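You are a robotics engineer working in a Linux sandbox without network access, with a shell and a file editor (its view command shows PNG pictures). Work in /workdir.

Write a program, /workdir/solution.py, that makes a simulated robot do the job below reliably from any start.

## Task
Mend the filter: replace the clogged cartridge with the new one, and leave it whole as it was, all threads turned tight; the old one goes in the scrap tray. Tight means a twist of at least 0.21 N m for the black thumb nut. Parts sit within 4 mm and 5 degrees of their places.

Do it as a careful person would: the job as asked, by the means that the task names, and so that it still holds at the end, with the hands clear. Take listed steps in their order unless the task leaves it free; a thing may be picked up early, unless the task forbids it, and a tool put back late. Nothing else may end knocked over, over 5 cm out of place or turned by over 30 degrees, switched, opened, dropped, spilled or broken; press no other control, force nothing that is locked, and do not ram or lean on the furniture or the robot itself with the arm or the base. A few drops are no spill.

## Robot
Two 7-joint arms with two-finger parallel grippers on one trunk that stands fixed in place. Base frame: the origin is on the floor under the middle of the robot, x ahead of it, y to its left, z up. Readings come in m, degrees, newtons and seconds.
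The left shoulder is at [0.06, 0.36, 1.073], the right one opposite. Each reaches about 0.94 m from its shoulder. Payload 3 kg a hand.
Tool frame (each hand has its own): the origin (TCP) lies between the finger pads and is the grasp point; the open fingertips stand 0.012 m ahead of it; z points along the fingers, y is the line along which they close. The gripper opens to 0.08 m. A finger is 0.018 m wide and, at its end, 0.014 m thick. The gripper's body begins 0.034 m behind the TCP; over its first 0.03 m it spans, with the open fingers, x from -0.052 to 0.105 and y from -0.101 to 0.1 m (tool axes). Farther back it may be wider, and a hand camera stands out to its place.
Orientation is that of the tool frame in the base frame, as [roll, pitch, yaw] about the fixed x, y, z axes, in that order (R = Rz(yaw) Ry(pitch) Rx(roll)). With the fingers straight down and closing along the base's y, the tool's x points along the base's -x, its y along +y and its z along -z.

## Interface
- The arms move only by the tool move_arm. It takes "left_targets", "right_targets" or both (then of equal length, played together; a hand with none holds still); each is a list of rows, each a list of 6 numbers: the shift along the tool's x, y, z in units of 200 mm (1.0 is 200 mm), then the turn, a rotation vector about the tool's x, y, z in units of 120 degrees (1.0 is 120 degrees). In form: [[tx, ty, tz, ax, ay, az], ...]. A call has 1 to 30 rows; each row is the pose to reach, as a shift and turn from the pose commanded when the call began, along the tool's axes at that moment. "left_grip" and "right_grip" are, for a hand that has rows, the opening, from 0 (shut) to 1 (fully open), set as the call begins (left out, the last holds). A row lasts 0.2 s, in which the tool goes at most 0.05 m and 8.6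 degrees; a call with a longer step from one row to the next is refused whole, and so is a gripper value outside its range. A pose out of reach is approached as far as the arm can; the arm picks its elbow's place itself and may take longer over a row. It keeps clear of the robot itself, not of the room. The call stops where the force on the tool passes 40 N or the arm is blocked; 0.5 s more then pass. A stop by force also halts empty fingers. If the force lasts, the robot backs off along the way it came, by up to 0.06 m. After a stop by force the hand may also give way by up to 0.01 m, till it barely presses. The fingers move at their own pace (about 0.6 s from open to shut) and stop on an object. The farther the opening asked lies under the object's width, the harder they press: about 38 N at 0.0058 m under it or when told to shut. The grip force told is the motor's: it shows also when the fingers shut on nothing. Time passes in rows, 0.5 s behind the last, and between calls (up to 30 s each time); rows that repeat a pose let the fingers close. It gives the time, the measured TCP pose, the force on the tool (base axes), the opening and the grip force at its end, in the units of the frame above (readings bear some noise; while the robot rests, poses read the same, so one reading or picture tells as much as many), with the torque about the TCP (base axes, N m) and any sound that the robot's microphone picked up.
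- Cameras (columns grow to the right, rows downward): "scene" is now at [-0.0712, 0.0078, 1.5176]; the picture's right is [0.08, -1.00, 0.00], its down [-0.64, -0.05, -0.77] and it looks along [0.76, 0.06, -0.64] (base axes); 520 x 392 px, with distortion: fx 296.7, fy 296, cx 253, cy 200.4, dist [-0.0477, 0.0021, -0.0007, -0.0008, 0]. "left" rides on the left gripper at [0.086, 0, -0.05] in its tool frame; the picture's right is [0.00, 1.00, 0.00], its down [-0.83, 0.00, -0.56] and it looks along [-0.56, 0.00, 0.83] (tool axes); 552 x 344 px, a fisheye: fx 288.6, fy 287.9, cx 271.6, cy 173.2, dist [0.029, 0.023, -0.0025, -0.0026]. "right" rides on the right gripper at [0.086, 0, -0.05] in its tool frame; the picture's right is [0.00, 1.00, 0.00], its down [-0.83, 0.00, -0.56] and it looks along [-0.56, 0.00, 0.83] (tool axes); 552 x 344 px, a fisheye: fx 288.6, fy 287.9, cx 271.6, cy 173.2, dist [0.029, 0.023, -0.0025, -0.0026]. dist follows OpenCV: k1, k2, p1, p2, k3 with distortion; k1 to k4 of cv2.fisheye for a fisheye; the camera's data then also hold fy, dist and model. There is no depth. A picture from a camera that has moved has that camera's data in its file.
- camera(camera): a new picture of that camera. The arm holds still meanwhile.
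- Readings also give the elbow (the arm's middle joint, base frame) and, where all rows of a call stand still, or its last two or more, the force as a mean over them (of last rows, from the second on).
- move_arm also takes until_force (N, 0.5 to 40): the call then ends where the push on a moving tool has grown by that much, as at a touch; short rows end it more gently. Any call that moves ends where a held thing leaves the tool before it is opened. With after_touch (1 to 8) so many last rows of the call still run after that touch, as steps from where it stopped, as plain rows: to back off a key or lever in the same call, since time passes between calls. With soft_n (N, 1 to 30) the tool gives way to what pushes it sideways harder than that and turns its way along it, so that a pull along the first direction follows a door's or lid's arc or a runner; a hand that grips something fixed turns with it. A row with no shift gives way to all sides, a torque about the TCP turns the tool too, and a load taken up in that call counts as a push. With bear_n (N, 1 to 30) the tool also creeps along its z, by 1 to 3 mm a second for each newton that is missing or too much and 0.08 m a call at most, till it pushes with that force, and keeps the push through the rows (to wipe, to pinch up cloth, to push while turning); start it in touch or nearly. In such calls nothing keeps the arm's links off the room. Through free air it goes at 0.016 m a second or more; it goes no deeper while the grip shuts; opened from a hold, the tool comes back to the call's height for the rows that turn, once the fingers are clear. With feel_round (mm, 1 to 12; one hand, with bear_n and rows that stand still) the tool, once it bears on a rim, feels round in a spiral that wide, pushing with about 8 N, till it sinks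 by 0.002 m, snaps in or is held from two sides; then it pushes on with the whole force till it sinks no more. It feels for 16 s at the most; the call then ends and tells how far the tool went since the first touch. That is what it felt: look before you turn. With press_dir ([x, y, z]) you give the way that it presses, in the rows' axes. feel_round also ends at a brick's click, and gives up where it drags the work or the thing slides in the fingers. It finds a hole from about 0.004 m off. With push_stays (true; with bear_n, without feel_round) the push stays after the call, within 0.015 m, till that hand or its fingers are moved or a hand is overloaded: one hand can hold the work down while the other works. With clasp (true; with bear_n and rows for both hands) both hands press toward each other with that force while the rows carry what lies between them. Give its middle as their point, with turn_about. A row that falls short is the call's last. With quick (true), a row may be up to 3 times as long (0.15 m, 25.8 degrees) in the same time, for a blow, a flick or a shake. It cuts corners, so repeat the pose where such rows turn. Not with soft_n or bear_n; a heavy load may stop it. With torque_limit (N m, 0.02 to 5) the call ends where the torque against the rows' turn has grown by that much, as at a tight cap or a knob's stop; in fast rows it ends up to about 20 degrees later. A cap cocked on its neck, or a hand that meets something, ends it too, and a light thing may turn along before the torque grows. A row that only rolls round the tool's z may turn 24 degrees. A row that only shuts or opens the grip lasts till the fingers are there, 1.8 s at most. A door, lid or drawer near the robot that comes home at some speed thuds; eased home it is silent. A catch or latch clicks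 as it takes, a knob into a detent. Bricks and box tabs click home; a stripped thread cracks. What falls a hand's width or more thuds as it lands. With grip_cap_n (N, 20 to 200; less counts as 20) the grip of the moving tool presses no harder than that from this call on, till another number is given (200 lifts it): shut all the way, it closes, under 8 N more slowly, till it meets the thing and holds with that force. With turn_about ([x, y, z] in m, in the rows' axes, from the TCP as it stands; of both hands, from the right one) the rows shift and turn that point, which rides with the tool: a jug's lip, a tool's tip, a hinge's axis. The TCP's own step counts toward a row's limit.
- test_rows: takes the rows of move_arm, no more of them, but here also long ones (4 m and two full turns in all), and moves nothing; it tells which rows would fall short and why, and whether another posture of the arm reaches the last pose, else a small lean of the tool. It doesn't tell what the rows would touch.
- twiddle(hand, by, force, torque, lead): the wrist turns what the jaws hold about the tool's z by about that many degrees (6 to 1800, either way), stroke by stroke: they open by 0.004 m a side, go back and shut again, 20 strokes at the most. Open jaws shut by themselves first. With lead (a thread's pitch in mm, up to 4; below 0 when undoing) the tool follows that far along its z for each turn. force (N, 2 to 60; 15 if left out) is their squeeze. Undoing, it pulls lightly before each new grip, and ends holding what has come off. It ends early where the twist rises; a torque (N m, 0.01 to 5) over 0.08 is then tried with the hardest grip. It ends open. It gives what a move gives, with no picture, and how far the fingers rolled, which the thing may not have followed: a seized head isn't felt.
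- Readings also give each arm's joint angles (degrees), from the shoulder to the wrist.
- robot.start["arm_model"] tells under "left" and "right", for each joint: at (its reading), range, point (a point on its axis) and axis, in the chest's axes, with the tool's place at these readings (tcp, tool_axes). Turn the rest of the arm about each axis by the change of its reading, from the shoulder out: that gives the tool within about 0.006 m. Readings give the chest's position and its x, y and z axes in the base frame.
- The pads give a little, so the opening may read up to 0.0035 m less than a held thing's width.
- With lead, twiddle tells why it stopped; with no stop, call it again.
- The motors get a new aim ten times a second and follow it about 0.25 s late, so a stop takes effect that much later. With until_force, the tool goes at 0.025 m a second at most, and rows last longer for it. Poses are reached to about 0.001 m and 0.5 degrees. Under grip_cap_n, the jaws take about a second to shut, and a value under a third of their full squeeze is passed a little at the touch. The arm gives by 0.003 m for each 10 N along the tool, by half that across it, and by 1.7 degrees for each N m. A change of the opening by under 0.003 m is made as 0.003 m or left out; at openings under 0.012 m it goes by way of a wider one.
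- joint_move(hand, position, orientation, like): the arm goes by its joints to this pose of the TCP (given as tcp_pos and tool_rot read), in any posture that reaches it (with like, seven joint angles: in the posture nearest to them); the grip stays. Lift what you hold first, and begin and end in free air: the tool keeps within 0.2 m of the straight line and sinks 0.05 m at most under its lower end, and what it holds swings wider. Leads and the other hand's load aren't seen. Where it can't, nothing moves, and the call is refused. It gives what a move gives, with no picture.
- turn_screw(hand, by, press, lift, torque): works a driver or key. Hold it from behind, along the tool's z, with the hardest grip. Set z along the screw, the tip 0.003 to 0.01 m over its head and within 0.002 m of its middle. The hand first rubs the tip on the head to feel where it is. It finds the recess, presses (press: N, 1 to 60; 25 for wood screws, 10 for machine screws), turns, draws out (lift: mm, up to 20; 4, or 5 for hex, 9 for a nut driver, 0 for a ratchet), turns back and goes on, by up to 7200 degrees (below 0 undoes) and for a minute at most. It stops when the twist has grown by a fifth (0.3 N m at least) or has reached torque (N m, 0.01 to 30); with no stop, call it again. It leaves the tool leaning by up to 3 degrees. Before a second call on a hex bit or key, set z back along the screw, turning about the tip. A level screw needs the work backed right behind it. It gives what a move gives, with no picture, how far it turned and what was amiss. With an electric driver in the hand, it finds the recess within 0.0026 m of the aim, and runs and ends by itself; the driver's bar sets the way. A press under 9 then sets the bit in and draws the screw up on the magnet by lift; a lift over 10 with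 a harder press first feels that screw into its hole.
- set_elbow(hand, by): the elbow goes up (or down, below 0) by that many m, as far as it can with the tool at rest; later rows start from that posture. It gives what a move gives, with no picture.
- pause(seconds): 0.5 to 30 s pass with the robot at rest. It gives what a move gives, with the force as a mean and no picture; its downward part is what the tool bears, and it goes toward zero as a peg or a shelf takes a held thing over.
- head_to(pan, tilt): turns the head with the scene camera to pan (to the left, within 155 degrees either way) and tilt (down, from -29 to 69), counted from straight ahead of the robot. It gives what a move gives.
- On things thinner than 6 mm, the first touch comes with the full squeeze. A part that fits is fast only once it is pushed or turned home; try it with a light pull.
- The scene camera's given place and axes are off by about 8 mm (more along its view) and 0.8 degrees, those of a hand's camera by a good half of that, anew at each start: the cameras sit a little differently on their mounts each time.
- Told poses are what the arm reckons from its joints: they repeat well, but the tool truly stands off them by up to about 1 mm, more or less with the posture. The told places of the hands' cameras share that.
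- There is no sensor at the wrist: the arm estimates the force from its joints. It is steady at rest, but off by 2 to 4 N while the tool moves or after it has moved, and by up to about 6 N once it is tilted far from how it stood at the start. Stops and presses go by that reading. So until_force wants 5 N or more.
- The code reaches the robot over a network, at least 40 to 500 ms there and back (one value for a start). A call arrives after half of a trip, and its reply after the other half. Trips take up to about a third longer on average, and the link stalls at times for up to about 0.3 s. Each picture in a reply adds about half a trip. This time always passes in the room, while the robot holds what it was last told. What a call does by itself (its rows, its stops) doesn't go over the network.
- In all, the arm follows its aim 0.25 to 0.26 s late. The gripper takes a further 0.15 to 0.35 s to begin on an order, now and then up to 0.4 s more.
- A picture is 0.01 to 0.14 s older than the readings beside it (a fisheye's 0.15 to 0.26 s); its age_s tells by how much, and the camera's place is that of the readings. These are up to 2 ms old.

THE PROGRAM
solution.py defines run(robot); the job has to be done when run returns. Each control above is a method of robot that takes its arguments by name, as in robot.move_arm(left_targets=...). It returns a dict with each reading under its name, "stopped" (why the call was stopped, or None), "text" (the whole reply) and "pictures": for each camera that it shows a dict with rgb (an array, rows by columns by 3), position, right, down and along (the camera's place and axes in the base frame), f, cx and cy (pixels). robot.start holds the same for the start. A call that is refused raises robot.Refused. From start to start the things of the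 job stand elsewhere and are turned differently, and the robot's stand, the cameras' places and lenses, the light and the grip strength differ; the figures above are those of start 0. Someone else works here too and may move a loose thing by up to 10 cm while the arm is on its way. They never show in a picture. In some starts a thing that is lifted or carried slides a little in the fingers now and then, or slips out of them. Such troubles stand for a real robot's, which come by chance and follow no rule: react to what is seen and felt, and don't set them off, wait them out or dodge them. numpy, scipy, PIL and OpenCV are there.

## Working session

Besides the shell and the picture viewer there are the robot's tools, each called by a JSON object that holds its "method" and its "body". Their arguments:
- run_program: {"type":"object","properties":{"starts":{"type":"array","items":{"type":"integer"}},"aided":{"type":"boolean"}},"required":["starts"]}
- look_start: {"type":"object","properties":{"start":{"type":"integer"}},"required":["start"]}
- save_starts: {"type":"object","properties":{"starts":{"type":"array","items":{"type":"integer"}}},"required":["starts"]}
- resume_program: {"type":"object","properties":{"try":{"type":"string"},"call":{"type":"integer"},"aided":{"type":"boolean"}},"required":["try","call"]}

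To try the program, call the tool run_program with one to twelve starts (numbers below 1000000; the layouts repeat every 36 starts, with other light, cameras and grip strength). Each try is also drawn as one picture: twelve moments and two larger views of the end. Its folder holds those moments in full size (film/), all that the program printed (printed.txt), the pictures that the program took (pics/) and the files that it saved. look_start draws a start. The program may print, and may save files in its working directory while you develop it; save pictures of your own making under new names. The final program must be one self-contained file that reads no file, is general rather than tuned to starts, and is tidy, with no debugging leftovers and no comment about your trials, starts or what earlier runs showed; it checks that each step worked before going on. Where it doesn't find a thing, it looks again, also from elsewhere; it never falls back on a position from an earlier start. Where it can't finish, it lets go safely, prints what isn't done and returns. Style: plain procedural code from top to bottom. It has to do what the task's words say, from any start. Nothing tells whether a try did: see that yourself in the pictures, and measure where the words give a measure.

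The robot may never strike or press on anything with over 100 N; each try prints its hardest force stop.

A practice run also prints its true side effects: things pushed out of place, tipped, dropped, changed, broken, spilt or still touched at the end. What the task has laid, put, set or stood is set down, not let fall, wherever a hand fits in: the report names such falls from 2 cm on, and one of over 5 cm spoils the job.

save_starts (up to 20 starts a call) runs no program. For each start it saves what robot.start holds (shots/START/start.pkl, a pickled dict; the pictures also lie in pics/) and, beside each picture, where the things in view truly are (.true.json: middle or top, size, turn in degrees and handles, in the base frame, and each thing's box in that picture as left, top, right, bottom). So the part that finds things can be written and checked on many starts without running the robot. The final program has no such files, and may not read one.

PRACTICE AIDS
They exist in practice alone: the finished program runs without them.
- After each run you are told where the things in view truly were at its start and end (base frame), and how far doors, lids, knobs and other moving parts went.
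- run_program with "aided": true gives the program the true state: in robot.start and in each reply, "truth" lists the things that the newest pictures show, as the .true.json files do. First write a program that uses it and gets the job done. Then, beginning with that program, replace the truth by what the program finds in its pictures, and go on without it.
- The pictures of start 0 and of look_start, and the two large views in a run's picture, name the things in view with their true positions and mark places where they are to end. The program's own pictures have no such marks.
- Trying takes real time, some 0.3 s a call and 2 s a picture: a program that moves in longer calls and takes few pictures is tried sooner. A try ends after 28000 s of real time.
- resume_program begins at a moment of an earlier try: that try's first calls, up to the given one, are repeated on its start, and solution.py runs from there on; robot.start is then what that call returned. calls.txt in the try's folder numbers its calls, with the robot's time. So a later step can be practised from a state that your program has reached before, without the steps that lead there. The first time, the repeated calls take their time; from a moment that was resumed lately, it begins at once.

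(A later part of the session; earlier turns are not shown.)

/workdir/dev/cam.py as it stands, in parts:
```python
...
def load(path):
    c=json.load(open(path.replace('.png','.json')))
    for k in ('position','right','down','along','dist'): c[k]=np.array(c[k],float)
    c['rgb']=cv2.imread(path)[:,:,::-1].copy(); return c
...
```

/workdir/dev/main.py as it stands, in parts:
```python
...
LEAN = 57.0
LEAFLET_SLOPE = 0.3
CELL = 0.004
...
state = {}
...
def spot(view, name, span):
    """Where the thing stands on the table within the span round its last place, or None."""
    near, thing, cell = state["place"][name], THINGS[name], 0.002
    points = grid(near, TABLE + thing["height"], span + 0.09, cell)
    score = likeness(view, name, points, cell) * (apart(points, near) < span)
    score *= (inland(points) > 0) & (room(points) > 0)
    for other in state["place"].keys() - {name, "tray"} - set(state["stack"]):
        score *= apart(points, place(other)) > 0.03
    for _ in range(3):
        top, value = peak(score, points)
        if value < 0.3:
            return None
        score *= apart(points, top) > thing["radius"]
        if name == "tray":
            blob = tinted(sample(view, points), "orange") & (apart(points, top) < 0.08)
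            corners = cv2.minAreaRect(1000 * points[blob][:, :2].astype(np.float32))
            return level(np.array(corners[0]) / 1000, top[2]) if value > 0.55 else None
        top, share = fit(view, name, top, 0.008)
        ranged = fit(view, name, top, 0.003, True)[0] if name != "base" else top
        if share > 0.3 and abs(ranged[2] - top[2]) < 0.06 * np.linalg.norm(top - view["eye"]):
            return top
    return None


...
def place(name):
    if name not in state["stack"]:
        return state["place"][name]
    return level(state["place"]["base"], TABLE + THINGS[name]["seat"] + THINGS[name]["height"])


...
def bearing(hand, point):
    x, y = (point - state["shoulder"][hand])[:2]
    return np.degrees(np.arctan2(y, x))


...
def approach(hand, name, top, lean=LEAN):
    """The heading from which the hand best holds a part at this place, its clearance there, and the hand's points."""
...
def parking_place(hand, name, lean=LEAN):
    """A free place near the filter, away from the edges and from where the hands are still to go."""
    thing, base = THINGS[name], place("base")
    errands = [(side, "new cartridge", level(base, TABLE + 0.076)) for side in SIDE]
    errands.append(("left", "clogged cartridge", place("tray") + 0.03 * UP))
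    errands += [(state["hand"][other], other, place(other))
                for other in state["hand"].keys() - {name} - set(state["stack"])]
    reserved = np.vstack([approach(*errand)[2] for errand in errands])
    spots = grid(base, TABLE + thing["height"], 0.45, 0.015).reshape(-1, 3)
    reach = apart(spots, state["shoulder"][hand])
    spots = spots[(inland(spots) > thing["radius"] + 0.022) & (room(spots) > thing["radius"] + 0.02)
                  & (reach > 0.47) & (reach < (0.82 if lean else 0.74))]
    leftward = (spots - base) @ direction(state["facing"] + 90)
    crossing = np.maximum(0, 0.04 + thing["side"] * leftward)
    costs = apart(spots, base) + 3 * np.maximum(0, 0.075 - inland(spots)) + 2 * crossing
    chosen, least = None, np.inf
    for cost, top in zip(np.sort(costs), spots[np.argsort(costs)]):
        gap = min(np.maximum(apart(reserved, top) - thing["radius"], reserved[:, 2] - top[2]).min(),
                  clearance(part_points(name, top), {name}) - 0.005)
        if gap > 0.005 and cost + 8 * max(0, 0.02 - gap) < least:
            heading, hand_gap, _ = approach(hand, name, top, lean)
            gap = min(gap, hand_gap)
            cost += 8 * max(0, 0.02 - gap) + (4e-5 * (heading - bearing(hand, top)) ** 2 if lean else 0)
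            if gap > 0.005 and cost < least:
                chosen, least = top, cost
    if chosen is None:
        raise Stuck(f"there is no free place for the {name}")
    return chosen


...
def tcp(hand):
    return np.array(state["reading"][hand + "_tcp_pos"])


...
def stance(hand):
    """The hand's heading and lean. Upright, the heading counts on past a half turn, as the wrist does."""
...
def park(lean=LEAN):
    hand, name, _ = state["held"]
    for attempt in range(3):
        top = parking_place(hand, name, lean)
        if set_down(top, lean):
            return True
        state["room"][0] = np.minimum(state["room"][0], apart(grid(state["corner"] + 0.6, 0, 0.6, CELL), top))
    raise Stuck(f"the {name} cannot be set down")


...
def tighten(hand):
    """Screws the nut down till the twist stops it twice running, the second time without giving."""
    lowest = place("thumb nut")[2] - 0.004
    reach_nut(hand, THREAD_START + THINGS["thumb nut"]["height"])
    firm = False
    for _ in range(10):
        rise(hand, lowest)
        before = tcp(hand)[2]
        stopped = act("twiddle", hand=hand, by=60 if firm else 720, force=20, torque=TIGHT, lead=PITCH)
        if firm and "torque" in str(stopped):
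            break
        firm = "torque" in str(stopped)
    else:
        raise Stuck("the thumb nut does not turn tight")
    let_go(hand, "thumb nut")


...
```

View /workdir/start0/pics/000_scene.png

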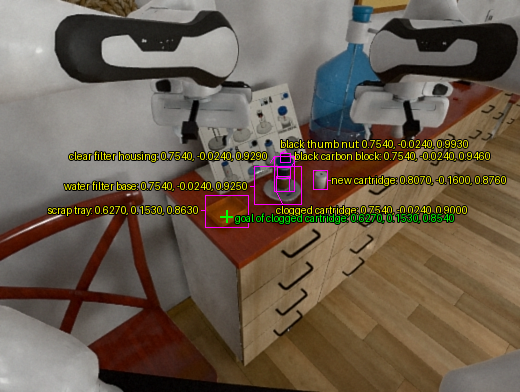

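```bash
cd /workdir; cat dev/plantest.py; cat summ.py; cat mont.py; cat flt.sh; ls runs/008_start5 runs/008_start5/pics | head -60; python3 - <<'E'
import pickle
d=pickle.load(open('shots/0/start.pkl','rb'))
print(d.keys())
print(d['arm_model']['left'].keys())
print(d['arm_model']['left'])
E
```

```text
import sys,glob,pickle,time; sys.path.insert(0,'dev'); sys.path.insert(0,'.')
from main import *
from summ import truth
from mont import mont
np.set_printoptions(precision=3,suppress=True,linewidth=200)
ims=[]
for s in map(int,sys.argv[1:]) if len(sys.argv)>1 else range(36):
    T=truth(s); T.setdefault('scrap tray',{'centre':T['filter scrap']['top']}); F=np.array(T['clear filter housing']['centre'])
    st=pickle.load(open(f'shots/{s}/start.pkl','rb')); P=st['pictures']
    state.clear(); state.update(reading=st,held=None,away=None,mount={c:np.zeros(6) for c in P},shoulder={h:np.array(st['arm_model'][h]['point'][0]) for h in SIDE},stack=["clogged cartridge", "carbon block", "sealing disc", "housing", "thumb nut"])
    V=[developed(P[c],c) for c in ('left','right','scene')]
    t0=time.time()
    b=spot_filter(V); b=level(F,b[2])
    state['place']=dict.fromkeys(['base','tray',*state['stack']],b)
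    chart(V[:2]); X,Y=direction(state['facing']),direction(state['facing']+90)
    rel=lambda p:(int((p-F)@X*1000),int((p-F)@Y*1000))
    o=[s,state['facing'],int((state['front']-F@X)*1000),int((state['end']-F@Y)*1000)]
    for n,tn in (('tray','scrap tray'),('new cartridge','new cartridge')):
        state['place'][n]=b
        S=[spot(v,n,0.55) for v in V[:2]]
        o+=[n[:3],[None if p is None else int(apart(p,T[tn]['centre'])*1000) for p in S]]
        state['place'][n]=level(T[tn]['centre'],TABLE+THINGS[n]['height'])
    chart(V[:2])
    H=[]; state["hand"] = {"thumb nut": nearer_hand(b), "housing": "right", "new cartridge": "right","sealing disc": "left", "carbon block": "left", "clogged cartridge": "left"}
    for n,h,l in (('thumb nut',nearer_hand(b),0),('housing','right',LEAN),('sealing disc','left',LEAN),('carbon block','left',LEAN)):
        try: p=parking_place(h,n,l)
        except Stuck: p=level(F+[0.3,0,0],.9); o+=["FAIL"]
        state['stack'].remove(n); state['place'][n]=p
        a=approach(h,n,p); H.append(a[2]); o+=[n[-3:],rel(p),int(a[0]-bearing(h,p)),int(a[1]*1000)]
    for n,h,p in (('clogged cartridge','left',place('clogged cartridge')),('clogged cartridge','left',place('tray')+.03*UP),('new cartridge','right',place('new cartridge')),('clogged cartridge','right',place('clogged cartridge'))):
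        a=approach(h,n,p); H.append(a[2]); o+=['|',int(a[0]-bearing(h,p)),int(a[1]*1000)]
    print(*o,round(time.time()-t0,1))
    G=grid(F,.85,.42,.002); i=np.nan_to_num(sample(V[1],G)).clip(0,255).astype(np.uint8)[...,::-1].copy(); i[room(G)==0]//=3; i[room(G+[0,0,.1])==0,1]=0; i[abs(inland(G))<.001]=(0,255,0)
    px=lambda p:(int((p[1]-G[0,0,1])/.002),int((p[0]-G[0,0,0])/.002))
    for n in state['place']: cv2.circle(i,px(place(n)),int(THINGS[n]['radius']/.002),(255,255,0),1)
    for p in H[6]: cv2.circle(i,px(p),0,(0,255,255),1)
    for p in H[1]: cv2.circle(i,px(p),0,(255,0,255),1)
    ims.append(i[::-1,::-1][60:340].copy())
if len(sys.argv)>1: mont(ims,'m1.png',4,labels=sys.argv[1:])
import json,pickle,numpy as np
def truth(s):
    T={}
    for c in ['scene','left','right']:
        for t in json.load(open(f'shots/{s}/pics/000_{c}.true.json'))['things']:
            T.setdefault(t['name'],t)
    return T
if __name__=='__main__':
  names=set()
  for s in range(36):
    T=truth(s); names|=set(T)
    g=lambda n:(T[n].get('centre',T[n].get('top')) if n in T else None)
    f=np.array(g('black thumb nut') or g('clear filter housing'));yaw=T['filter scrap']['yaw'] if 'filter scrap' in T else T['clear filter housing']['yaw']
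    a=np.radians(yaw+90);R=np.array([[np.cos(a),np.sin(a)],[-np.sin(a),np.cos(a)]])
    rel=lambda n:None if g(n) is None else (R@(np.array(g(n))-f)[:2]).round(3).tolist()
    print(s,f[:2],yaw,'new',g('new cartridge'),rel('new cartridge'),'tray',rel('filter scrap'),'leaf',rel('water filter leaflet'),'bot',rel('water bottle with pump'))
  print(names)
  for s in range(36):
    for n,t in truth(s).items():
        if 'size' not in t: print(s,t)
import sys,cv2,numpy as np
def mont(files,out,cols=3,scale=1.0,labels=None):
    ims=[cv2.imread(f) if isinstance(f,str) else f for f in files]
    ims=[cv2.resize(i,None,fx=scale,fy=scale,interpolation=cv2.INTER_CUBIC if scale>1 else cv2.INTER_AREA) for i in ims]
    h=max(i.shape[0] for i in ims);w=max(i.shape[1] for i in ims)
    rows=(len(ims)+cols-1)//cols
    M=np.zeros((rows*h,cols*w,3),np.uint8)
    for k,i in enumerate(ims):
        r,c=divmod(k,cols)
        M[r*h:r*h+i.shape[0],c*w:c*w+i.shape[1]]=i
        lab=labels[k] if labels else (files[k][-28:] if isinstance(files[k],str) else str(k))
        cv2.putText(M,str(lab),(c*w+3,r*h+14),0,0.45,(0,255,255),1)
    cv2.imwrite(out,M)
if __name__=='__main__':
    mont(sys.argv[4:],sys.argv[1],int(sys.argv[2]),float(sys.argv[3]))
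sed 's/stopped in row \([0-9]*\) (\(left\|right\) hand): /STOP\1 /; s/the force on the tool changed by as much as was asked.*//; s/black //g; s/water filter //; s/clear filter //; s/\[ */[/g; s/  */ /g'
runs/008_start5:
calls.txt
film
film.png
pics
printed.txt
solution.py

runs/008_start5/pics:
000_left.json
000_left.png
000_right.json
000_right.png
000_scene.json
000_scene.png
005_left.json
005_left.png
041_left.json
041_left.png
043_left.json
043_left.png
045_left.json
045_left.png
051_left.json
051_left.png
058_right.json
058_right.png
062_right.json
062_right.png
066_right.json
066_right.png
068_right.json
068_right.png
073_right.json
073_right.png
079_left.json
079_left.png
082_left.json
082_left.png
086_left.json
086_left.png
088_left.json
088_left.png
093_left.json
093_left.png
098_left.json
098_left.png
101_left.json
101_left.png
104_left.json
104_left.png
107_left.json
107_left.png
112_left.json
112_left.png
116_left.json
116_left.png
120_left.json
120_left.png
123_left.json
dict_keys(['stopped', 'text', 'time', 'left_tcp_pos', 'left_tool_rot', 'left_contact_force', 'left_ft_torque', 'left_finger_gap', 'left_gripper_force', 'left_joint angles', 'left_elbow', 'right_tcp_pos', 'right_tool_rot', 'right_contact_force', 'right_ft_torque', 'right_finger_gap', 'right_gripper_force', 'right_joint angles', 'right_elbow', 'chest position', 'chest axes', 'head pan, tilt', 'pictures', 'arm_model'])
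dict_keys(['at', 'range', 'point', 'axis', 'slides', 'tcp', 'tool_axes'])
{'at': [13.82, -15.18, 9.41, 116.84, 2.54, 78.21, 22.34], 'range': [[-164.0, 164.0], [-99.0, 99.0], [-164.0, 164.0], [6.0, 174.0], [-164.0, 164.0], [-33.0, 179.0], [-209.0, 119.0]], 'point': [[0.06, 0.36, 0.0], [0.06, 0.36, 0.0], [-0.0203, 0.3798, 0.305], [0.0527, 0.3479, 0.3263], [0.4145, 0.1949, 0.3281], [0.4145, 0.1949, 0.3281], [0.4957, 0.1614, 0.221]], 'axis': [[0.0, 0.0, -1.0], [0.239, 0.971, 0.0], [0.2542, -0.0626, -0.9651], [0.389, 0.9203, 0.0428], [-0.9049, 0.3729, 0.2054], [0.3809, 0.9246, -0.0006], [0.0013, 0.0001, 1.0]], 'slides': [False, False, False, False, False, False, False], 'tcp': [0.4956, 0.1614, 0.121], 'tool_axes': [[-1.0, 0.0009, 0.0013], [0.0009, 1.0, -0.0001], [-0.0013, -0.0001, -1.0]]}
```

```bash
cd /workdir; cat > dev/logger.py <<'E'


# ================================================================ development logger (not part of the final program)
import time as _time, traceback as _tb
_run = run
_L = {"f": None, "depth": 0, "n": 0, "truth": {}}
_NAMES = {"base": "water filter base", "tray": "scrap tray", "housing": "clear filter housing", "thumb nut": "black thumb nut",
          "carbon block": "black carbon block", "sealing disc": "blue sealing disc"}


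def _log(*a):
    _L["f"].write(" " * _L["depth"] + " ".join(str(x) for x in a) + "\n"); _L["f"].flush()


def _fmt(v):
    if isinstance(v, dict):
        return "view" if "rgb" in v else "{..}"
    if isinstance(v, np.ndarray):
        return "[" + " ".join("%.4f" % x for x in v.ravel()[:6]) + "]"
    if isinstance(v, (tuple, list)):
        return "(" + ",".join(_fmt(x) for x in v[:4]) + ")"
    if isinstance(v, float):
        return "%.3f" % v
    return getattr(v, "__name__", str(v))


def _true(name):
    for k, t in _L["truth"].items():
        if k == _NAMES.get(name, name) or k.endswith(name.split()[-1]) and name not in ("new cartridge", "clogged cartridge"):
            return np.array(t.get("centre", t.get("top")))


class _Robot:
    def __init__(self, robot):
        self._r, self.start, self.Refused = robot, robot.start, robot.Refused

    def __getattr__(self, name):
        def call(**k):
            _L["n"] += 1
            short = {a: (len(v) if a.endswith("targets") else _fmt(v)) for a, v in k.items()}
            try:
                r = getattr(self._r, name)(**k)
            except Exception as e:
                _log("#%d REFUSED" % _L["n"], name, short, e)
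                raise
            if r.get("truth"):
                t = r["truth"]
                t = t["things"] if isinstance(t, dict) else t
                _L["truth"] = {x["name"]: x for x in t}
            hand = k.get("hand") or ("left" if "left_targets" in k else "right" if "right_targets" in k else None)
            if name == "camera":
                _log("#%d cam" % _L["n"], k["camera"], "t=%.0f" % r.get("time", 0))
            elif hand:
                keep, state["reading"] = state["reading"], r
                a = stance(hand); state["reading"] = keep
                opts = " ".join("%s=%s" % (x, y) for x, y in short.items() if x != "hand").replace(hand + "_targets=", "rows=").replace(hand + "_", "")
                _log("#%d" % _L["n"], name.replace("move_arm", "mv"), hand[0].upper(), opts, "t=%.0f" % r["time"], _fmt(np.array(r[hand + "_tcp_pos"])),
                     "h%.1f l%.1f" % tuple(a), "gap%.1f" % (1000 * r[hand + "_finger_gap"]), "F", np.round(r[hand + "_contact_force"]).astype(int).tolist(),
                     "J", np.round(r[hand + "_joint angles"]).astype(int).tolist(), ("STOP:" + str(r["stopped"])[:110]) if r["stopped"] else "",
                     *[ln[:200] for ln in r["text"].split("\n") if any(w in ln.lower() for w in ("sound", "thud", "crack", "felt", "rolled", "short", "click"))])
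            return r
        return call


def _wrap(name):
    f = globals()[name]

    def g(*a, **k):
        quiet = name in ("spot", "fit", "parking_place")
        if name == "fit" and _L.get("in_spot"):
            return f(*a, **k)
        if not quiet:
            _log(">", name, *[_fmt(x) for x in a])
        _L["depth"] += 1
        _L["in_spot"] = name == "spot"
        t0 = _time.process_time()
        try:
            r = f(*a, **k)
        except Exception as e:
            _L["depth"] -= 1
            _log("!", name, repr(e))
            raise
        _L["in_spot"] = False
        _L["depth"] -= 1
        if quiet:
            top = r[0] if name == "fit" else r
            true = _true(a[1]) if name != "parking_place" else None
            err = "" if top is None or true is None else "err(%.1f %.1f)" % tuple(1000 * (top - true)[:2])
            _log("=", name, a[1], _fmt(r), err, "%.1fs" % (_time.process_time() - t0))
        elif name in ("calibrate", "chart"):
            _log("<", name, {h: np.round(1000 * m, 1).tolist() for h, m in state["mount"].items() if m.any()}, _fmt(state["place"]["base"]),
                 state["facing"], "%.3f %.3f" % (state["front"], state["end"]))
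        elif r is not None:
            _log("<", name, _fmt(r))
        return r
    g.__name__ = name
    globals()[name] = g


for _n in ("spot fit parking_place chart search calibrate survey take lift set_down park discard in_tray aim_at_rod thread_on recover carry "
           "reach_nut unscrew tighten give_up rest regrip stand_up free_base").split():
    if _n in globals():
        _wrap(_n)


def run(robot):
    _L["f"] = open("log.txt", "w")
    try:
        _run(_Robot(robot))
    except Exception:
        _log(_tb.format_exc())
        print(_tb.format_exc()[-600:])
    _log("END t=%.0f" % state["reading"]["time"])
E
cat > mk.sh <<'E'
#!/bin/bash
cd /workdir; cat dev/main.py dev/logger.py > solution.py; python3 -c "import ast;ast.parse(open('solution.py').read())" && python3 -m pyflakes dev/main.py 2>/dev/null; wc -l dev/main.py
E
chmod +x mk.sh
python3 - <<'E'
import json
for t in json.load(open('/workdir/shots/5/pics/000_scene.true.json'))['things']: print(t)
E
grep -n "truth" dev/lib1.py | head; grep -v "^ *$" runs/008_start5/printed.txt | tail -30 | cut -c1-260
```

```text
{'name': 'new cartridge', 'centre': [0.72, -0.171, 0.876], 'size': [0.042, 0.04, 0.052], 'yaw': -47.0, 'tilt': 0, 'foot_top_z': [0.85, 0.902], 'box': [316, 199, 329, 217]}
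{'name': 'black carbon block', 'centre': [0.716, 0.05, 0.946], 'size': [0.042, 0.04, 0.04], 'yaw': -90.0, 'tilt': 0, 'foot_top_z': [0.926, 0.966], 'box': [259, 187, 271, 198]}
{'name': 'blue sealing disc', 'centre': [0.716, 0.05, 0.972], 'size': [0.042, 0.04, 0.012], 'yaw': -90.0, 'tilt': 0, 'foot_top_z': [0.966, 0.978]}
{'name': 'clear filter housing', 'centre': [0.716, 0.05, 0.929], 'size': [0.058, 0.057, 0.11], 'yaw': -90.0, 'tilt': 0, 'foot_top_z': [0.874, 0.984], 'box': [258, 178, 274, 209]}
{'name': 'black thumb nut', 'centre': [0.716, 0.05, 0.993], 'size': [0.032, 0.032, 0.018], 'yaw': -90.0, 'tilt': 0, 'foot_top_z': [0.984, 1.002], 'box': [261, 175, 270, 183]}
{'name': 'clogged cartridge', 'centre': [0.716, 0.05, 0.9], 'size': [0.042, 0.04, 0.052], 'yaw': -90.0, 'tilt': 0, 'foot_top_z': [0.874, 0.926], 'box': [259, 195, 271, 208]}
{'name': 'filter scrap', 'top': [0.751, 0.265, 0.854], 'size': [0.104, 0.084], 'yaw': -90.0}
{'name': 'scrap tray', 'centre': [0.751, 0.265, 0.863], 'size': [0.11, 0.09, 0.026], 'yaw': -90.0, 'tilt': 0, 'foot_top_z': [0.85, 0.876], 'box': [197, 189, 228, 208]}
13:        x=[l for l in x if l and 'changed by as much' not in l and not l.startswith('truth')]
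51:def truth(r):
52:    return {t['name']:t for t in r.get('truth',[])}
54:    r=robot.camera(camera=h); T=truth(r)
     [('black thumb nut', [0.606, 0.149, 1.024], -30.0, 0)]
     [('black thumb nut', [0.715, 0.049, 1.012], 44.0, 0)]
nut on t 329.6 [0.7164, 0.0501, 1.0066] [74.2  0.1] F [0.2, -1.0, 0.8] gap 0.0312 44.1 q [ 20  36   7  76  -4  68 102] W [0.64 0.09 1.21] E [0.29 0.26 1.28] stopped in row 1 (left hand): the force on the tool changed by as much as was asked; the commanded pose
     [('black thumb nut', [0.716, 0.05, 1.001], 44.0, 0)]
turn 296 t 335.4 [0.7166, 0.0503, 1.0055] [-2.221e+02  2.000e-01] F [0.3, 0.0, -1.0] gap 0.0312 43.8 q [  -9   47   51   75  -36   74 -180] W [0.65 0.11 1.21] E [0.33 0.34 1.25] 
[-0.13, -0.12, 0.2]
     [('black thumb nut', [0.716, 0.05, 1.0], 108.0, 0)]
turn 581 t 345.3 [0.7162, 0.0506, 1.0049] [-2.231e+02  1.000e-01] F [-0.7, -1.1, -0.6] gap 0.0304 43.9 q [ -10   48   53   75  -38   75 -180] W [0.65 0.11 1.21] E [0.33 0.34 1.25] 
[-0.17, -0.18, 0.1]
turn 866 t 355.0 [0.7166, 0.0503, 1.0039] [-2.229e+02  1.000e-01] F [-1.1, 0.0, 1.0] gap 0.0312 43.5 q [  -9   48   52   75  -37   75 -180] W [0.65 0.11 1.21] E [0.33 0.34 1.25] 
[-0.04, -0.18, 0.15]
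turn 1151 t 363.2 [0.7163, 0.0504, 1.0028] [-2.234e+02  2.000e-01] F [0.1, 0.9, -0.9] gap 0.0304 44.3 q [  -9   47   52   75  -37   74 -180] W [0.65 0.11 1.21] E [0.33 0.34 1.25] 
[0.04, 0.08, 0.1]
!! 369.8 ['stopped in row 5 (left hand): the torque grew by the amount asked; the commanded pose is now the measured one']
turn 1436 t 369.8 [0.7162, 0.0504, 1.003] [-15.1  -0.2] F [0.1, -0.1, -1.3] gap 0.0312 43.2 q [ 10  37  21  77 -13  68  17] W [0.64 0.1  1.21] E [0.3  0.29 1.28] stopped in row 5 (left hand): the torque grew by the amount asked; the commanded pose is now the m
[-0.14, -0.24, 0.23]
!! 413.0 ['fingers rolled: 720.0', 'strokes: 5']
 t 413.0 [0.7167, 0.0501, 1.0001] [-195.6   -0.4] F [0.1, 0.0, -0.1] gap 0.0486 0.1 q [  -1   42   38   76  -26   71 -158] W [0.65 0.11 1.21] E [0.32 0.32 1.26] 
, tilt: [6.2, 38.4]
fingers rolled: 720.0
strokes: 5
     [('black thumb nut', [0.716, 0.05, 0.994], -106.0, 0), ('water filter base', [0.716, 0.05, 0.925], -90.0, 0)]
!! 449.9 ['fingers rolled: 224.0', 'strokes: 4', 'stopped: the twist at the wrist rose to the torque asked for']
 t 449.9 [0.7164, 0.0502, 0.9991] [-86.1  -0.5] F [-0.2, 0.3, 1.3] gap 0.0486 0.1 q [ 12  37  19  77 -12  67 -55] W [0.64 0.1  1.21] E [0.3  0.28 1.28] the twist at the wrist rose to the torque asked for
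, tilt: [6.2, 38.4]
fingers rolled: 224.0
strokes: 4
stopped: the twist at the wrist rose to the torque asked for
     [('black thumb nut', [0.716, 0.05, 0.993], 18.0, 0), ('water filter base', [0.716, 0.05, 0.925], -90.0, 0)]
     [('new cartridge', [0.716, 0.051, 0.9], -25.0, 0), ('clear filter housing', [0.716, 0.05, 0.929], -90.0, 0), ('black thumb nut', [0.716, 0.05, 0.993], 18.0, 0), ('clogged cartridge', [0.752, 0.265, 0.88], -74.0, 0), ('water filter base', [0.716, 0.05, 0.9
```

```bash
cd /workdir; python3 - <<'E'
s=open('dev/main.py').read()
s=s.replace("LEAFLET_SLOPE = 0.3","LEAFLET_SLOPE = 0.25")
s=s.replace('''    errands += [(state["hand"][other], other, place(other))
                for other in state["hand"].keys() - {name} - set(state["stack"])]
''','''    if "new cartridge" not in (name, *state["stack"]):
        errands.append((state["hand"]["new cartridge"], "new cartridge", place("new cartridge")))
''')
s=s.replace('''        if gap > 0.005 and cost + 8 * max(0, 0.02 - gap) < least:
            heading, hand_gap, _ = approach(hand, name, top, lean)
            gap = min(gap, hand_gap)
            cost += 8 * max(0, 0.02 - gap) + (4e-5 * (heading - bearing(hand, top)) ** 2 if lean else 0)
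''','''        if gap > 0.005 and cost + 15 * max(0, 0.022 - gap) < least:
            heading, hand_gap, _ = approach(hand, name, top)
            gap = min(gap, hand_gap, hand_gap if lean else approach(hand, name, top, 0)[1])
            cost += 15 * max(0, 0.022 - gap) + 4e-5 * (heading - bearing(hand, top)) ** 2
''')
s=s.replace('''    for attempt in range(3):
        top = parking_place''','''    for _ in range(3):
        top = parking_place''')
s=s.replace('''        before = tcp(hand)[2]
''','')
open('dev/main.py','w').write(s)
E
time python3 dev/plantest.py
```

```text
0 44 -152 310 tra [7, 26] new [6, 11] nut (-106, 19) 0 28 ing (-101, -277) 0 33 isc (-76, 115) 54 26 ock (229, 237) -24 24 | 54 17 | 0 61 | 18 18 | 6 21 4.6
1 1 -147 308 tra [2, 7] new [1, 4] nut (-76, -103) 0 32 ing (-5, -329) 0 31 isc (-73, 91) 6 26 ock (-102, 166) -6 28 | 24 23 | 0 24 | 24 21 | 0 24 3.9
2 1 -144 300 tra [15, 18] new [10, 6] nut (-105, -43) -30 20 ing (42, -150) 0 34 isc (-73, 91) 6 25 ock (-102, 151) -12 24 | 24 24 | 6 24 | 0 48 | 0 25 5.3
3 0 -152 304 tra [2, 18] new [13, 8] nut (-89, -105) 18 22 ing (-74, -315) 0 85 isc (-74, 90) 0 26 ock (-104, 150) -17 26 | 24 25 | 0 24 | 6 24 | -12 25 3.9
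4 0 -144 304 tra [7, 16] new [None, 4] nut (-89, -60) -6 21 ing (45, -150) 0 31 isc (-74, 90) 6 26 ock (-89, 150) -6 17 | 24 23 | 12 24 | 0 49 | -6 25 5.0
5 0 -156 300 tra [13, 21] new [5, 2] nut (-89, -105) 24 28 ing (45, -150) 0 25 isc (-74, 90) 0 25 ock (-104, 150) -18 23 | 18 24 | 0 24 | 11 26 | -12 25 4.0
6 0 -156 296 tra [10, 21] new [5, 4] nut (-104, 29) 0 29 ing (45, -150) 0 25 isc (-74, 119) -6 26 ock (-104, 180) -23 24 | 12 21 | -12 24 | 0 52 | -6 24 3.8
7 0 -160 304 tra [17, 15] new [13, 6] nut (-104, -15) -12 25 ing (30, -150) 0 25 isc (-74, 90) 6 26 ock (-104, 164) -6 28 | 24 23 | 0 24 | 0 33 | -24 25 5.0
8 0 -144 300 tra [4, 12] new [5, 10] nut (-30, -240) 30 29 ing (45, -150) 0 25 isc (-74, 90) 6 26 ock (-89, 150) -6 17 | 24 23 | 12 24 | 0 32 | 0 24 5.5
9 0 -156 292 tra [13, 10] new [10, 1] nut (-104, -60) 12 19 ing (45, -150) 0 32 isc (-74, 90) -6 25 ock (-104, 150) -24 23 | 18 25 | 0 24 | 0 24 | -12 25 3.7
10 0 -152 308 tra [10, 21] new [5, 1] nut (-74, -105) 0 32 ing (-74, -315) 0 80 isc (-74, 90) 6 26 ock (-104, 164) -6 28 | 24 23 | 0 24 | 5 21 | -6 25 3.7
11 1 -152 304 tra [13, 11] new [14, 0] nut (-76, -103) 18 20 ing (42, -150) 0 25 isc (-73, 91) -6 26 ock (-102, 151) -24 24 | 18 25 | 0 24 | 12 24 | -12 25 4.2
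12 2 -158 299 tra [14, 21] new [8, 5] nut (-92, -71) 0 33 ing (35, -271) -12 28 isc (-71, 92) 6 26 ock (-99, 168) -6 28 | 30 25 | 0 24 | 12 15 | -24 23 4.1
13 0 -148 300 tra [3, 13] new [None, 6] nut (-74, -105) 18 20 ing (60, -120) 6 21 isc (-74, 90) -6 26 ock (-104, 150) -24 24 | 18 25 | 0 24 | -36 11 | -24 25 4.1
14 1 -153 296 tra [19, 4] new [9, 3] nut (-91, -88) 30 24 ing (57, -151) 0 31 isc (-73, 91) -6 25 ock (-102, 166) -12 25 | 18 24 | 0 24 | 0 19 | -6 25 3.8
15 0 -152 300 tra [10, 20] new [10, 2] nut (-89, -90) 30 24 ing (60, -120) 18 32 isc (-74, 90) -6 25 ock (-104, 164) -12 25 | 18 25 | 0 24 | -12 14 | -18 25 3.9
16 0 -152 300 tra [12, 13] new [7, 2] nut (-30, -240) 30 29 ing (60, -135) 6 25 isc (-74, 90) 6 26 ock (-104, 164) -6 28 | 24 21 | 0 24 | 0 33 | -6 23 6.3
17 0 -148 300 tra [8, 17] new [6, 3] nut (-89, -75) -18 16 ing (45, -150) 0 25 isc (-74, 90) 6 26 ock (-104, 164) -6 28 | 24 23 | 0 24 | 0 26 | -6 25 5.8
18 0 -152 308 tra [11, 20] new [10, 13] nut (-74, -90) 0 24 ing (-15, -164) 0 54 isc (-74, 90) 6 26 ock (-104, 164) -6 28 | 24 23 | 0 24 | 0 0 | -12 25 4.3
19 -1 -151 309 tra [8, 12] new [9, 2] nut (-88, -106) 18 22 ing (62, -118) 18 25 isc (-76, 88) 0 26 ock (-107, 148) -17 26 | 24 25 | 0 24 | 18 23 | -18 25 4.1
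20 0 -156 296 tra [17, 20] new [13, 6] nut (-89, -75) 30 17 ing (45, -150) 0 25 isc (-74, 90) -6 25 ock (-104, 164) -12 25 | 18 25 | 0 24 | 18 24 | -6 24 3.8
21 0 -148 304 tra [14, 26] new [7, 6] nut (-15, -240) 24 27 ing (45, -150) 0 25 isc (-74, 90) 6 26 ock (-104, 164) -6 28 | 24 23 | 0 24 | 0 25 | 6 20 6.0
22 1 -151 304 tra [4, 23] new [3, 1] nut (-106, -58) 18 21 ing (42, -150) 0 31 isc (-73, 91) -6 25 ock (-102, 151) -24 23 | 18 25 | 0 24 | 0 25 | -12 25 4.2
23 1 -152 304 tra [5, 3] new [21, 3] nut (-91, -58) 0 28 ing (72, -136) 0 25 isc (-73, 91) 6 26 ock (-102, 166) -6 28 | 24 23 | 0 24 | 5 28 | 0 24 4.7
24 0 -148 304 tra [1, 22] new [8, 4] nut (-74, -120) 24 24 ing (-60, -329) 0 61 isc (-74, 90) -6 25 ock (-104, 150) -24 23 | 18 25 | 0 24 | 0 24 | -12 25 4.7
25 1 -151 296 tra [9, 16] new [8, 6] nut (-77, -133) 30 33 ing (-35, -329) 0 32 isc (-73, 91) -6 26 ock (-102, 151) -24 24 | 18 25 | 0 24 | 6 24 | -12 25 4.5
26 -1 -148 305 tra [3, 14] new [6, 2] nut (-72, -121) 0 42 ing (-39, -315) 0 58 isc (-76, 88) 6 26 ock (-92, 148) -6 17 | 24 24 | 12 24 | 18 21 | -6 25 4.0
27 0 -156 308 tra [9, 8] new [5, 6] nut (-104, 29) 0 28 ing (45, -150) 0 25 isc (-74, 119) -6 25 ock (-104, 180) -24 25 | 6 17 | -6 23 | 0 42 | -6 23 5.4
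28 1 -151 304 tra [14, 7] new [8, 7] nut (-62, -118) 30 22 ing (73, -91) 29 25 isc (-73, 91) 0 25 ock (-102, 151) -18 23 | 18 23 | 0 24 | 6 25 | -12 24 4.2
29 0 -152 304 tra [18, 9] new [10, 12] nut (-104, -45) 30 26 ing (60, -135) 0 25 isc (-74, 90) -6 25 ock (-104, 164) -12 25 | 18 23 | 0 24 | 0 15 | -36 23 3.5
30 1 -151 300 tra [10, 18] new [17, 2] nut (-77, -118) 0 42 ing (-35, -314) 0 48 isc (-73, 91) 6 26 ock (-102, 166) -6 28 | 24 23 | 0 24 | 18 20 | -12 25 3.9
31 0 -144 300 tra [13, 14] new [15, 5] nut (-89, -90) 30 24 ing (-60, -345) 0 55 isc (-74, 90) -6 25 ock (-89, 150) -18 17 | 18 25 | 6 22 | 0 24 | -6 25 3.5
32 1 -153 308 tra [6, 13] new [5, 2] nut (-106, -73) 18 24 ing (57, -151) 0 25 isc (-73, 91) 0 25 ock (-102, 151) -18 23 | 18 23 | 0 24 | 0 29 | -6 24 3.8
33 0 -152 300 tra [7, 17] new [10, 2] nut (-104, -75) 18 24 ing (30, -164) 0 25 isc (-74, 90) 0 25 ock (-104, 150) -18 23 | 18 24 | 0 24 | 0 25 | -12 25 3.7
34 2 -151 302 tra [12, 19] new [None, 6] nut (-106, -41) -6 24 ing (39, -151) 0 31 isc (-71, 92) 6 26 ock (-99, 168) -6 28 | 30 25 | 0 24 | 0 44 | -6 25 5.3
35 1 -159 293 tra [21, 29] new [9, 7] nut (-91, -58) 42 22 ing (57, -136) 0 25 isc (-73, 91) -6 26 ock (-102, 151) -24 24 | 18 25 | 0 24 | 12 25 | -18 25 3.8
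real	2m42.510s
user	2m39.980s
sys	0m3.447s
```

```bash
cd /workdir; ./mk.sh
```

```text
893 dev/main.py
```

{"method": "run_program", "body": {"starts": [0,1,5,13], "aided": true}}

```text
start 0: the program ran to its end; ended at 66 s after 40 calls; force stops 0; side effects: none; picture: runs/009_start0/film.png
truly, at the start (base frame, m): new cartridge middle [0.807, -0.16, 0.876], turned -47.0 degrees; black carbon block middle [0.754, -0.024, 0.946], turned -45.0 degrees; blue sealing disc middle [0.754, -0.024, 0.972], turned -45.0 degrees; clear filter housing middle [0.754, -0.024, 0.929], turned -45.0 degrees; black thumb nut middle [0.754, -0.024, 0.993], turned -45.0 degrees; clogged cartridge middle [0.754, -0.024, 0.9], turned -45.0 degrees; filter scrap top [0.627, 0.153, 0.854], turned -45.0 degrees; scrap tray middle [0.627, 0.153, 0.863], turned -45.0 degrees; water filter base middle [0.754, -0.024, 0.925], turned -45.0 degrees
truly, at the end (base frame, m): new cartridge middle [0.807, -0.16, 0.876], turned -47.0 degrees; black carbon block middle [0.754, -0.024, 0.946], turned -45.0 degrees; blue sealing disc middle [0.754, -0.024, 0.972], turned -45.0 degrees; clear filter housing middle [0.754, -0.024, 0.929], turned -45.0 degrees; black thumb nut middle [0.754, -0.024, 0.993], turned -45.0 degrees; clogged cartridge middle [0.754, -0.024, 0.9], turned -45.0 degrees; filter scrap top [0.627, 0.153, 0.854], turned -45.0 degrees; water filter base middle [0.754, -0.024, 0.925], turned -45.0 degrees; water filter leaflet middle [0.93, 0.097, 0.983], turned -48.0 degrees; scrap tray middle [0.627, 0.153, 0.863], turned -45.0 degrees; top beach drawer middle [0.728, 0.02, 0.704], slid to 0.0 (shut 0.0, open 0.29)
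truly, parts that move: top beach drawer slides from 0 (shut) to 290 (open) mm: 0 at the start, 0 to 0 on the way, 0 at the end
The filter is not mended: the left hand's camera does not make out the filter. On the rod: clogged cartridge, carbon block, sealing disc, housing, thumb nut.

start 1: the program ran to its end; ended at 919 s after 336 calls; force stops 0; side effects: none; picture: runs/009_start1/film.png
truly, at the start (base frame, m): new cartridge middle [0.774, -0.188, 0.876], turned -53.0 degrees; black carbon block middle [0.716, -0.05, 0.946], turned -90.0 degrees; blue sealing disc middle [0.716, -0.05, 0.972], turned -90.0 degrees; clear filter housing middle [0.716, -0.05, 0.929], turned -90.0 degrees; black thumb nut middle [0.716, -0.05, 0.993], turned -90.0 degrees; clogged cartridge middle [0.716, -0.05, 0.9], turned -90.0 degrees; filter scrap top [0.751, 0.165, 0.854], turned -90.0 degrees; scrap tray middle [0.751, 0.165, 0.863], turned -90.0 degrees; water filter base middle [0.716, -0.05, 0.925], turned -90.0 degrees; water bottle with pump middle [0.798, -0.52, 1.09], turned -90.0 degrees
truly, at the end (base frame, m): new cartridge middle [0.715, -0.05, 0.9], turned -65.0 degrees; black carbon block middle [0.715, -0.05, 0.946], turned -92.0 degrees; blue sealing disc middle [0.715, -0.05, 0.972], turned -92.0 degrees; clear filter housing middle [0.715, -0.051, 0.929], turned -63.0 degrees; black thumb nut middle [0.716, -0.05, 0.993], turned 170.0 degrees; clogged cartridge middle [0.75, 0.165, 0.88], turned -98.0 degrees; filter scrap top [0.751, 0.165, 0.854], turned -90.0 degrees; water filter base middle [0.716, -0.05, 0.925], turned -90.0 degrees; water filter leaflet middle [0.927, -0.051, 0.983], turned -91.0 degrees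; scrap tray middle [0.751, 0.165, 0.863], turned -90.0 degrees; top beach drawer middle [0.729, 0.0, 0.704], slid to 0.0 (shut 0.0, open 0.29)
truly, parts that move: top beach drawer slides from 0 (shut) to 290 (open) mm: 0 at the start, 0 to 0 on the way, 0 at the end; top table linen drawer slides from 0 (shut) to 290 (open) mm: 0 at the start, 0 to 0 on the way, 0 at the end; second beach drawer slides from 0 (shut) to 290 (open) mm: 0 at the start, 0 to 0 on the way, 0 at the end; second table linen drawer slides from 0 (shut) to 290 (open) mm: 0 at the start, 0 to 0 on the way, 0 at the end
The filter is mended.

start 5: the program ran to its end; ended at 1216 s after 493 calls; force stops 0; side effects: none; picture: runs/009_start5/film.png
truly, at the start (base frame, m): new cartridge middle [0.72, -0.171, 0.876], turned -47.0 degrees; black carbon block middle [0.716, 0.05, 0.946], turned -90.0 degrees; blue sealing disc middle [0.716, 0.05, 0.972], turned -90.0 degrees; clear filter housing middle [0.716, 0.05, 0.929], turned -90.0 degrees; black thumb nut middle [0.716, 0.05, 0.993], turned -90.0 degrees; clogged cartridge middle [0.716, 0.05, 0.9], turned -90.0 degrees; filter scrap top [0.751, 0.265, 0.854], turned -90.0 degrees; scrap tray middle [0.751, 0.265, 0.863], turned -90.0 degrees
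truly, at the end (base frame, m): new cartridge middle [0.685, -0.116, 0.876], turned -33.0 degrees; black carbon block middle [0.611, 0.214, 0.87], turned -99.0 degrees; blue sealing disc middle [0.641, 0.139, 0.856], turned -86.0 degrees; clear filter housing middle [0.761, -0.101, 0.905], turned -102.0 degrees; black thumb nut middle [0.626, -0.057, 0.859], turned -84.0 degrees; clogged cartridge middle [0.748, 0.264, 0.88], turned -91.0 degrees; filter scrap top [0.751, 0.265, 0.854], turned -90.0 degrees; water filter base middle [0.716, 0.05, 0.925], turned -90.0 degrees; water bottle with pump middle [0.798, -0.42, 1.09], turned -90.0 degrees; scrap tray middle [0.751, 0.265, 0.863], turned -90.0 degrees; water filter leaflet middle [0.921, 0.074, 0.983], turned -93.0 degrees; water bottle pump middle [0.836, -0.42, 1.365], slid to -0.0 (shut 0.0, open 0.022); top beach drawer middle [0.729, 0.1, 0.704], slid to 0.0 (shut 0.0, open 0.29)
truly, parts that move: top beach drawer slides from 0 (shut) to 290 (open) mm: 0 at the start, 0 to 0 on the way, 0 at the end; top table linen drawer slides from 0 (shut) to 290 (open) mm: 0 at the start, 0 to 0 on the way, 0 at the end; second beach drawer slides from 0 (shut) to 290 (open) mm: 0 at the start, 0 to 0 on the way, 0 at the end; second table linen drawer slides from 0 (shut) to 290 (open) mm: 0 at the start, 0 to 0 on the way, 0 at the end; water bottle pump slides from 0 (shut) to 22 (open) mm: -0 at the start, -0 to -0 on the way, -0 at the end
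The filter is not mended: the new cartridge could not be brought to its place. On the rod: nothing.

start 13: the program ran to its end; ended at 52 s after 28 calls; force stops 0; side effects: none; picture: runs/009_start13/film.png
truly, at the start (base frame, m): new cartridge middle [0.795, -0.185, 0.876], turned -42.0 degrees; black carbon block middle [0.716, 0.1, 0.946], turned -90.0 degrees; blue sealing disc middle [0.716, 0.1, 0.972], turned -90.0 degrees; clear filter housing middle [0.716, 0.1, 0.929], turned -90.0 degrees; black thumb nut middle [0.716, 0.1, 0.993], turned -90.0 degrees; clogged cartridge middle [0.716, 0.1, 0.9], turned -90.0 degrees; filter scrap top [0.751, 0.315, 0.854], turned -90.0 degrees; water bottle with pump middle [0.798, -0.37, 1.09], turned -90.0 degrees; scrap tray middle [0.751, 0.315, 0.863], turned -90.0 degrees; water filter base middle [0.716, 0.1, 0.925], turned -90.0 degrees
truly, at the end (base frame, m): new cartridge middle [0.795, -0.185, 0.876], turned -42.0 degrees; black carbon block middle [0.716, 0.1, 0.946], turned -90.0 degrees; clear filter housing middle [0.716, 0.1, 0.929], turned -90.0 degrees; black thumb nut middle [0.716, 0.1, 0.993], turned -90.0 degrees; clogged cartridge middle [0.716, 0.1, 0.9], turned -90.0 degrees; filter scrap top [0.751, 0.315, 0.854], turned -90.0 degrees; water filter base middle [0.716, 0.1, 0.925], turned -90.0 degrees; water filter leaflet middle [0.913, 0.079, 0.983], turned -92.0 degrees; scrap tray middle [0.751, 0.315, 0.863], turned -90.0 degrees; top beach drawer middle [0.729, 0.15, 0.704], slid to 0.0 (shut 0.0, open 0.29)
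truly, parts that move: top beach drawer slides from 0 (shut) to 290 (open) mm: 0 at the start, 0 to 0 on the way, 0 at the end
The filter is not mended: the right hand's camera does not make out the filter. On the rod: clogged cartridge, carbon block, sealing disc, housing, thumb nut.
```

```bash
cd /workdir; cut -c1-200 runs/009_start0/log.txt | grep -v '#' ; echo; cut -c1-200 runs/009_start13/log.txt
```

```text
> survey
 > chart (view,view,view,view)
 < chart {} [0.7480 -0.0280 0.8675] 43 0.377 -0.218
 > calibrate left
  = spot base [0.7529 -0.0261 0.8675] err(-1.1 -2.1) 0.1s
  = fit housing ([0.7530 -0.0270 0.9840],0.778) err(-1.0 -3.0) 0.0s
  = spot base [0.7532 -0.0262 0.8675] err(-0.8 -2.2) 0.0s
  = fit housing ([0.7531 -0.0264 0.9840],0.522) err(-0.9 -2.4) 0.0s
  = spot base [0.7522 -0.0261 0.8675] err(-1.8 -2.1) 0.0s
  = fit housing ([0.7522 -0.0264 0.9840],0.456) err(-1.8 -2.4) 0.0s
  = spot base None  0.0s
 < calibrate {} [0.7522 -0.0261 0.8675] 43 0.377 -0.218
 > search base
  > rest left
  = spot base [0.7593 -0.0226 0.8675] err(5.3 1.4) 0.3s
 < search True
 > calibrate left
  > rest right
  = spot base [0.7528 -0.0264 0.8675] err(-1.2 -2.4) 0.0s
  = fit housing ([0.7530 -0.0273 0.9840],0.722) err(-1.0 -3.3) 0.0s
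  = spot base [0.7531 -0.0263 0.8675] err(-0.9 -2.3) 0.0s
  = fit housing ([0.7529 -0.0264 0.9840],0.478) err(-1.1 -2.4) 0.0s
  = spot base [0.7523 -0.0259 0.8675] err(-1.7 -1.9) 0.0s
  = fit housing ([0.7526 -0.0263 0.9840],0.456) err(-1.4 -2.3) 0.0s
  = spot base None  0.0s
 < calibrate {} [0.7523 -0.0259 0.8675] 43 0.377 -0.218
! survey Stuck("the left hand's camera does not make out the filter")
> give_up
END t=66

> survey
 #1 mv L rows=3 t=1 [0.4999 0.2693 1.2129] h179.9 l-0.2 gap79.9 F [0, 1, -1] J [6, -20, 5, 119, 2, 81, 10] 
 #2 mv L rows=18 t=6 [0.5001 0.3152 1.1612] h89.9 l28.3 gap79.9 F [-1, 1, 0] J [14, -17, 3, 125, -26, 82, -67] 
 #3 mv L rows=18 t=10 [0.4993 0.3600 1.1097] h0.1 l56.8 gap79.9 F [-1, -1, -2] J [15, -32, -28, 153, -116, 0, -81] 
 #5 cam left t=0
 #6 mv R rows=2 t=12 [0.5004 -0.2137 1.1981] h-180.0 l-0.1 gap79.9 F [1, 1, -2] J [12, -18, 6, 119, 2, 79, 17] 
 #7 mv R rows=18 t=16 [0.4996 -0.2870 1.1550] h-89.9 l28.5 gap79.9 F [2, -1, 0] J [18, -15, 3, 124, -26, 83, -64] 
 #8 mv R rows=18 t=21 [0.5000 -0.3600 1.1098] h-0.1 l57.1 gap79.9 F [2, 0, 1] J [18, -33, -31, 153, -116, 2, -81] 
 #10 cam right t=0
 > chart (view,view,view,view)
 < chart {} [0.7160 0.1040 0.8675] 0 0.564 0.408
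 > calibrate right
  #11 mv R rows=15 t=27 [0.6504 0.0577 1.0887] h35.2 l56.6 gap79.9 F [1, -1, -2] J [41, 25, -13, 87, -148, -14, -30] 
  #13 cam right t=0
  = spot base [0.7121 0.1023 0.8675] err(-3.9 2.3) 0.1s
  = fit housing ([0.7146 0.1023 0.9840],0.522) err(-1.4 2.3) 0.0s
  #14 mv R rows=4 t=30 [0.6582 0.1245 1.0407] h55.4 l57.2 gap79.9 F [-1, 0, -1] J [15, 43, 23, 69, -151, -20, -54] 
  #16 cam right t=0
  = spot base [0.7118 0.1004 0.8675] err(-4.2 0.4) 0.0s
  = fit housing ([0.7129 0.1009 0.9840],0.367) err(-3.1 0.9) 0.0s
 < calibrate {} [0.7121 0.1023 0.8675] 0 0.564 0.408
 > search base
  > rest right
   #17 mv R rows=18 t=35 [0.4992 -0.3593 1.1089] h-0.2 l57.2 gap79.9 F [2, 2, -1] J [-142, 45, 132, 158, -108, 18, -99] 
  #18 mv L rows=9 t=38 [0.5547 0.1020 1.0708] h-27.3 l57.1 gap79.9 F [-1, -1, -2] J [87, -8, -64, 128, -151, 2, -38] 
  #20 cam left t=0
  = spot base [0.7161 0.1031 0.8675] err(0.1 3.1) 0.4s
 < search True
 > calibrate right
  > rest left
   #21 mv L rows=9 t=42 [0.5008 0.3605 1.1095] h-0.5 l57.0 gap79.9 F [-2, -1, -2] J [21, -34, -34, 154, -114, 3, -85] 
  #22 mv R rows=15 t=46 [0.6498 0.0565 1.0908] h35.4 l57.0 gap79.9 F [0, 0, 0] J [-25, 36, 63, 106, -104, 15, -104] 
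  #24 cam right t=0
  = spot base [0.7121 0.1020 0.8675] err(-3.9 2.0) 0.1s
  = fit housing ([0.7137 0.1028 0.9840],0.522) err(-2.3 2.8) 0.0s
  #25 mv R rows=4 t=49 [0.6590 0.1255 1.0405] h55.0 l57.1 gap79.9 F [0, 0, -1] J [-15, 53, 59, 95, -89, 7, -140] 
  #27 cam right t=0
  = spot base [0.7120 0.1003 0.8675] err(-4.0 0.3) 0.0s
  = fit housing ([0.7129 0.1008 0.9840],0.378) err(-3.1 0.8) 0.0s
 < calibrate {} [0.7121 0.1020 0.8675] 0 0.564 0.408
! survey Stuck("the right hand's camera does not make out the filter")
> give_up
#28 mv R rows=4 t=52 [0.6595 0.1260 1.1100] h54.9 l57.0 gap79.9 F [0, -1, -2] J [-20, 52, 69, 97, -78, 14, -151] 
END t=52
```

```bash
cd /workdir; ls runs/009_start0/pics/*.png runs/009_start13/pics/*.png | tr '\n' ' '; python3 mont.py m1.png 2 1 runs/009_start0/pics/018_left.png runs/009_start0/pics/021_left.png runs/009_start13/pics/013_right.png runs/009_start13/pics/016_right.png
```

```text
runs/009_start0/pics/000_left.png runs/009_start0/pics/000_right.png runs/009_start0/pics/000_scene.png runs/009_start0/pics/007_left.png runs/009_start0/pics/014_right.png runs/009_start0/pics/018_left.png runs/009_start0/pics/021_left.png runs/009_start0/pics/025_left.png runs/009_start0/pics/028_left.png runs/009_start0/pics/033_right.png runs/009_start0/pics/039_left.png runs/009_start0/pics/042_left.png runs/009_start0/pics/046_left.png runs/009_start0/pics/049_left.png runs/009_start13/pics/000_left.png runs/009_start13/pics/000_right.png runs/009_start13/pics/000_scene.png runs/009_start13/pics/007_left.png runs/009_start13/pics/014_right.png runs/009_start13/pics/018_right.png runs/009_start13/pics/021_right.png runs/009_start13/pics/026_left.png runs/009_start13/pics/032_right.png runs/009_start13/pics/035_right.png [ WARN:0@0.030] global loadsave.cpp:275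 findDecoder imread_('runs/009_start13/pics/013_right.png'): can't open/read file: check file path/integrity
[ WARN:0@0.030] global loadsave.cpp:275 findDecoder imread_('runs/009_start13/pics/016_right.png'): can't open/read file: check file path/integrity
Traceback (most recent call last):
  File "/workdir/mont.py", line 15, in <module>
    mont(sys.argv[4:],sys.argv[1],int(sys.argv[2]),float(sys.argv[3]))
    ~~~~^^^^^^^^^^^^^^^^^^^^^^^^^^^^^^^^^^^^^^^^^^^^^^^^^^^^^^^^^^^^^^
  File "/workdir/mont.py", line 4, in mont
    ims=[cv2.resize(i,None,fx=scale,fy=scale,interpolation=cv2.INTER_CUBIC if scale>1 else cv2.INTER_AREA) for i in ims]
         ~~~~~~~~~~^^^^^^^^^^^^^^^^^^^^^^^^^^^^^^^^^^^^^^^^^^^^^^^^^^^^^^^^^^^^^^^^^^^^^^^^^^^^^^^^^^^^^^^
cv2.error: OpenCV(4.12.0) /io/opencv/modules/imgproc/src/resize.cpp:4208: error: (-215:Assertion failed) !ssize.empty() in function 'resize'
```

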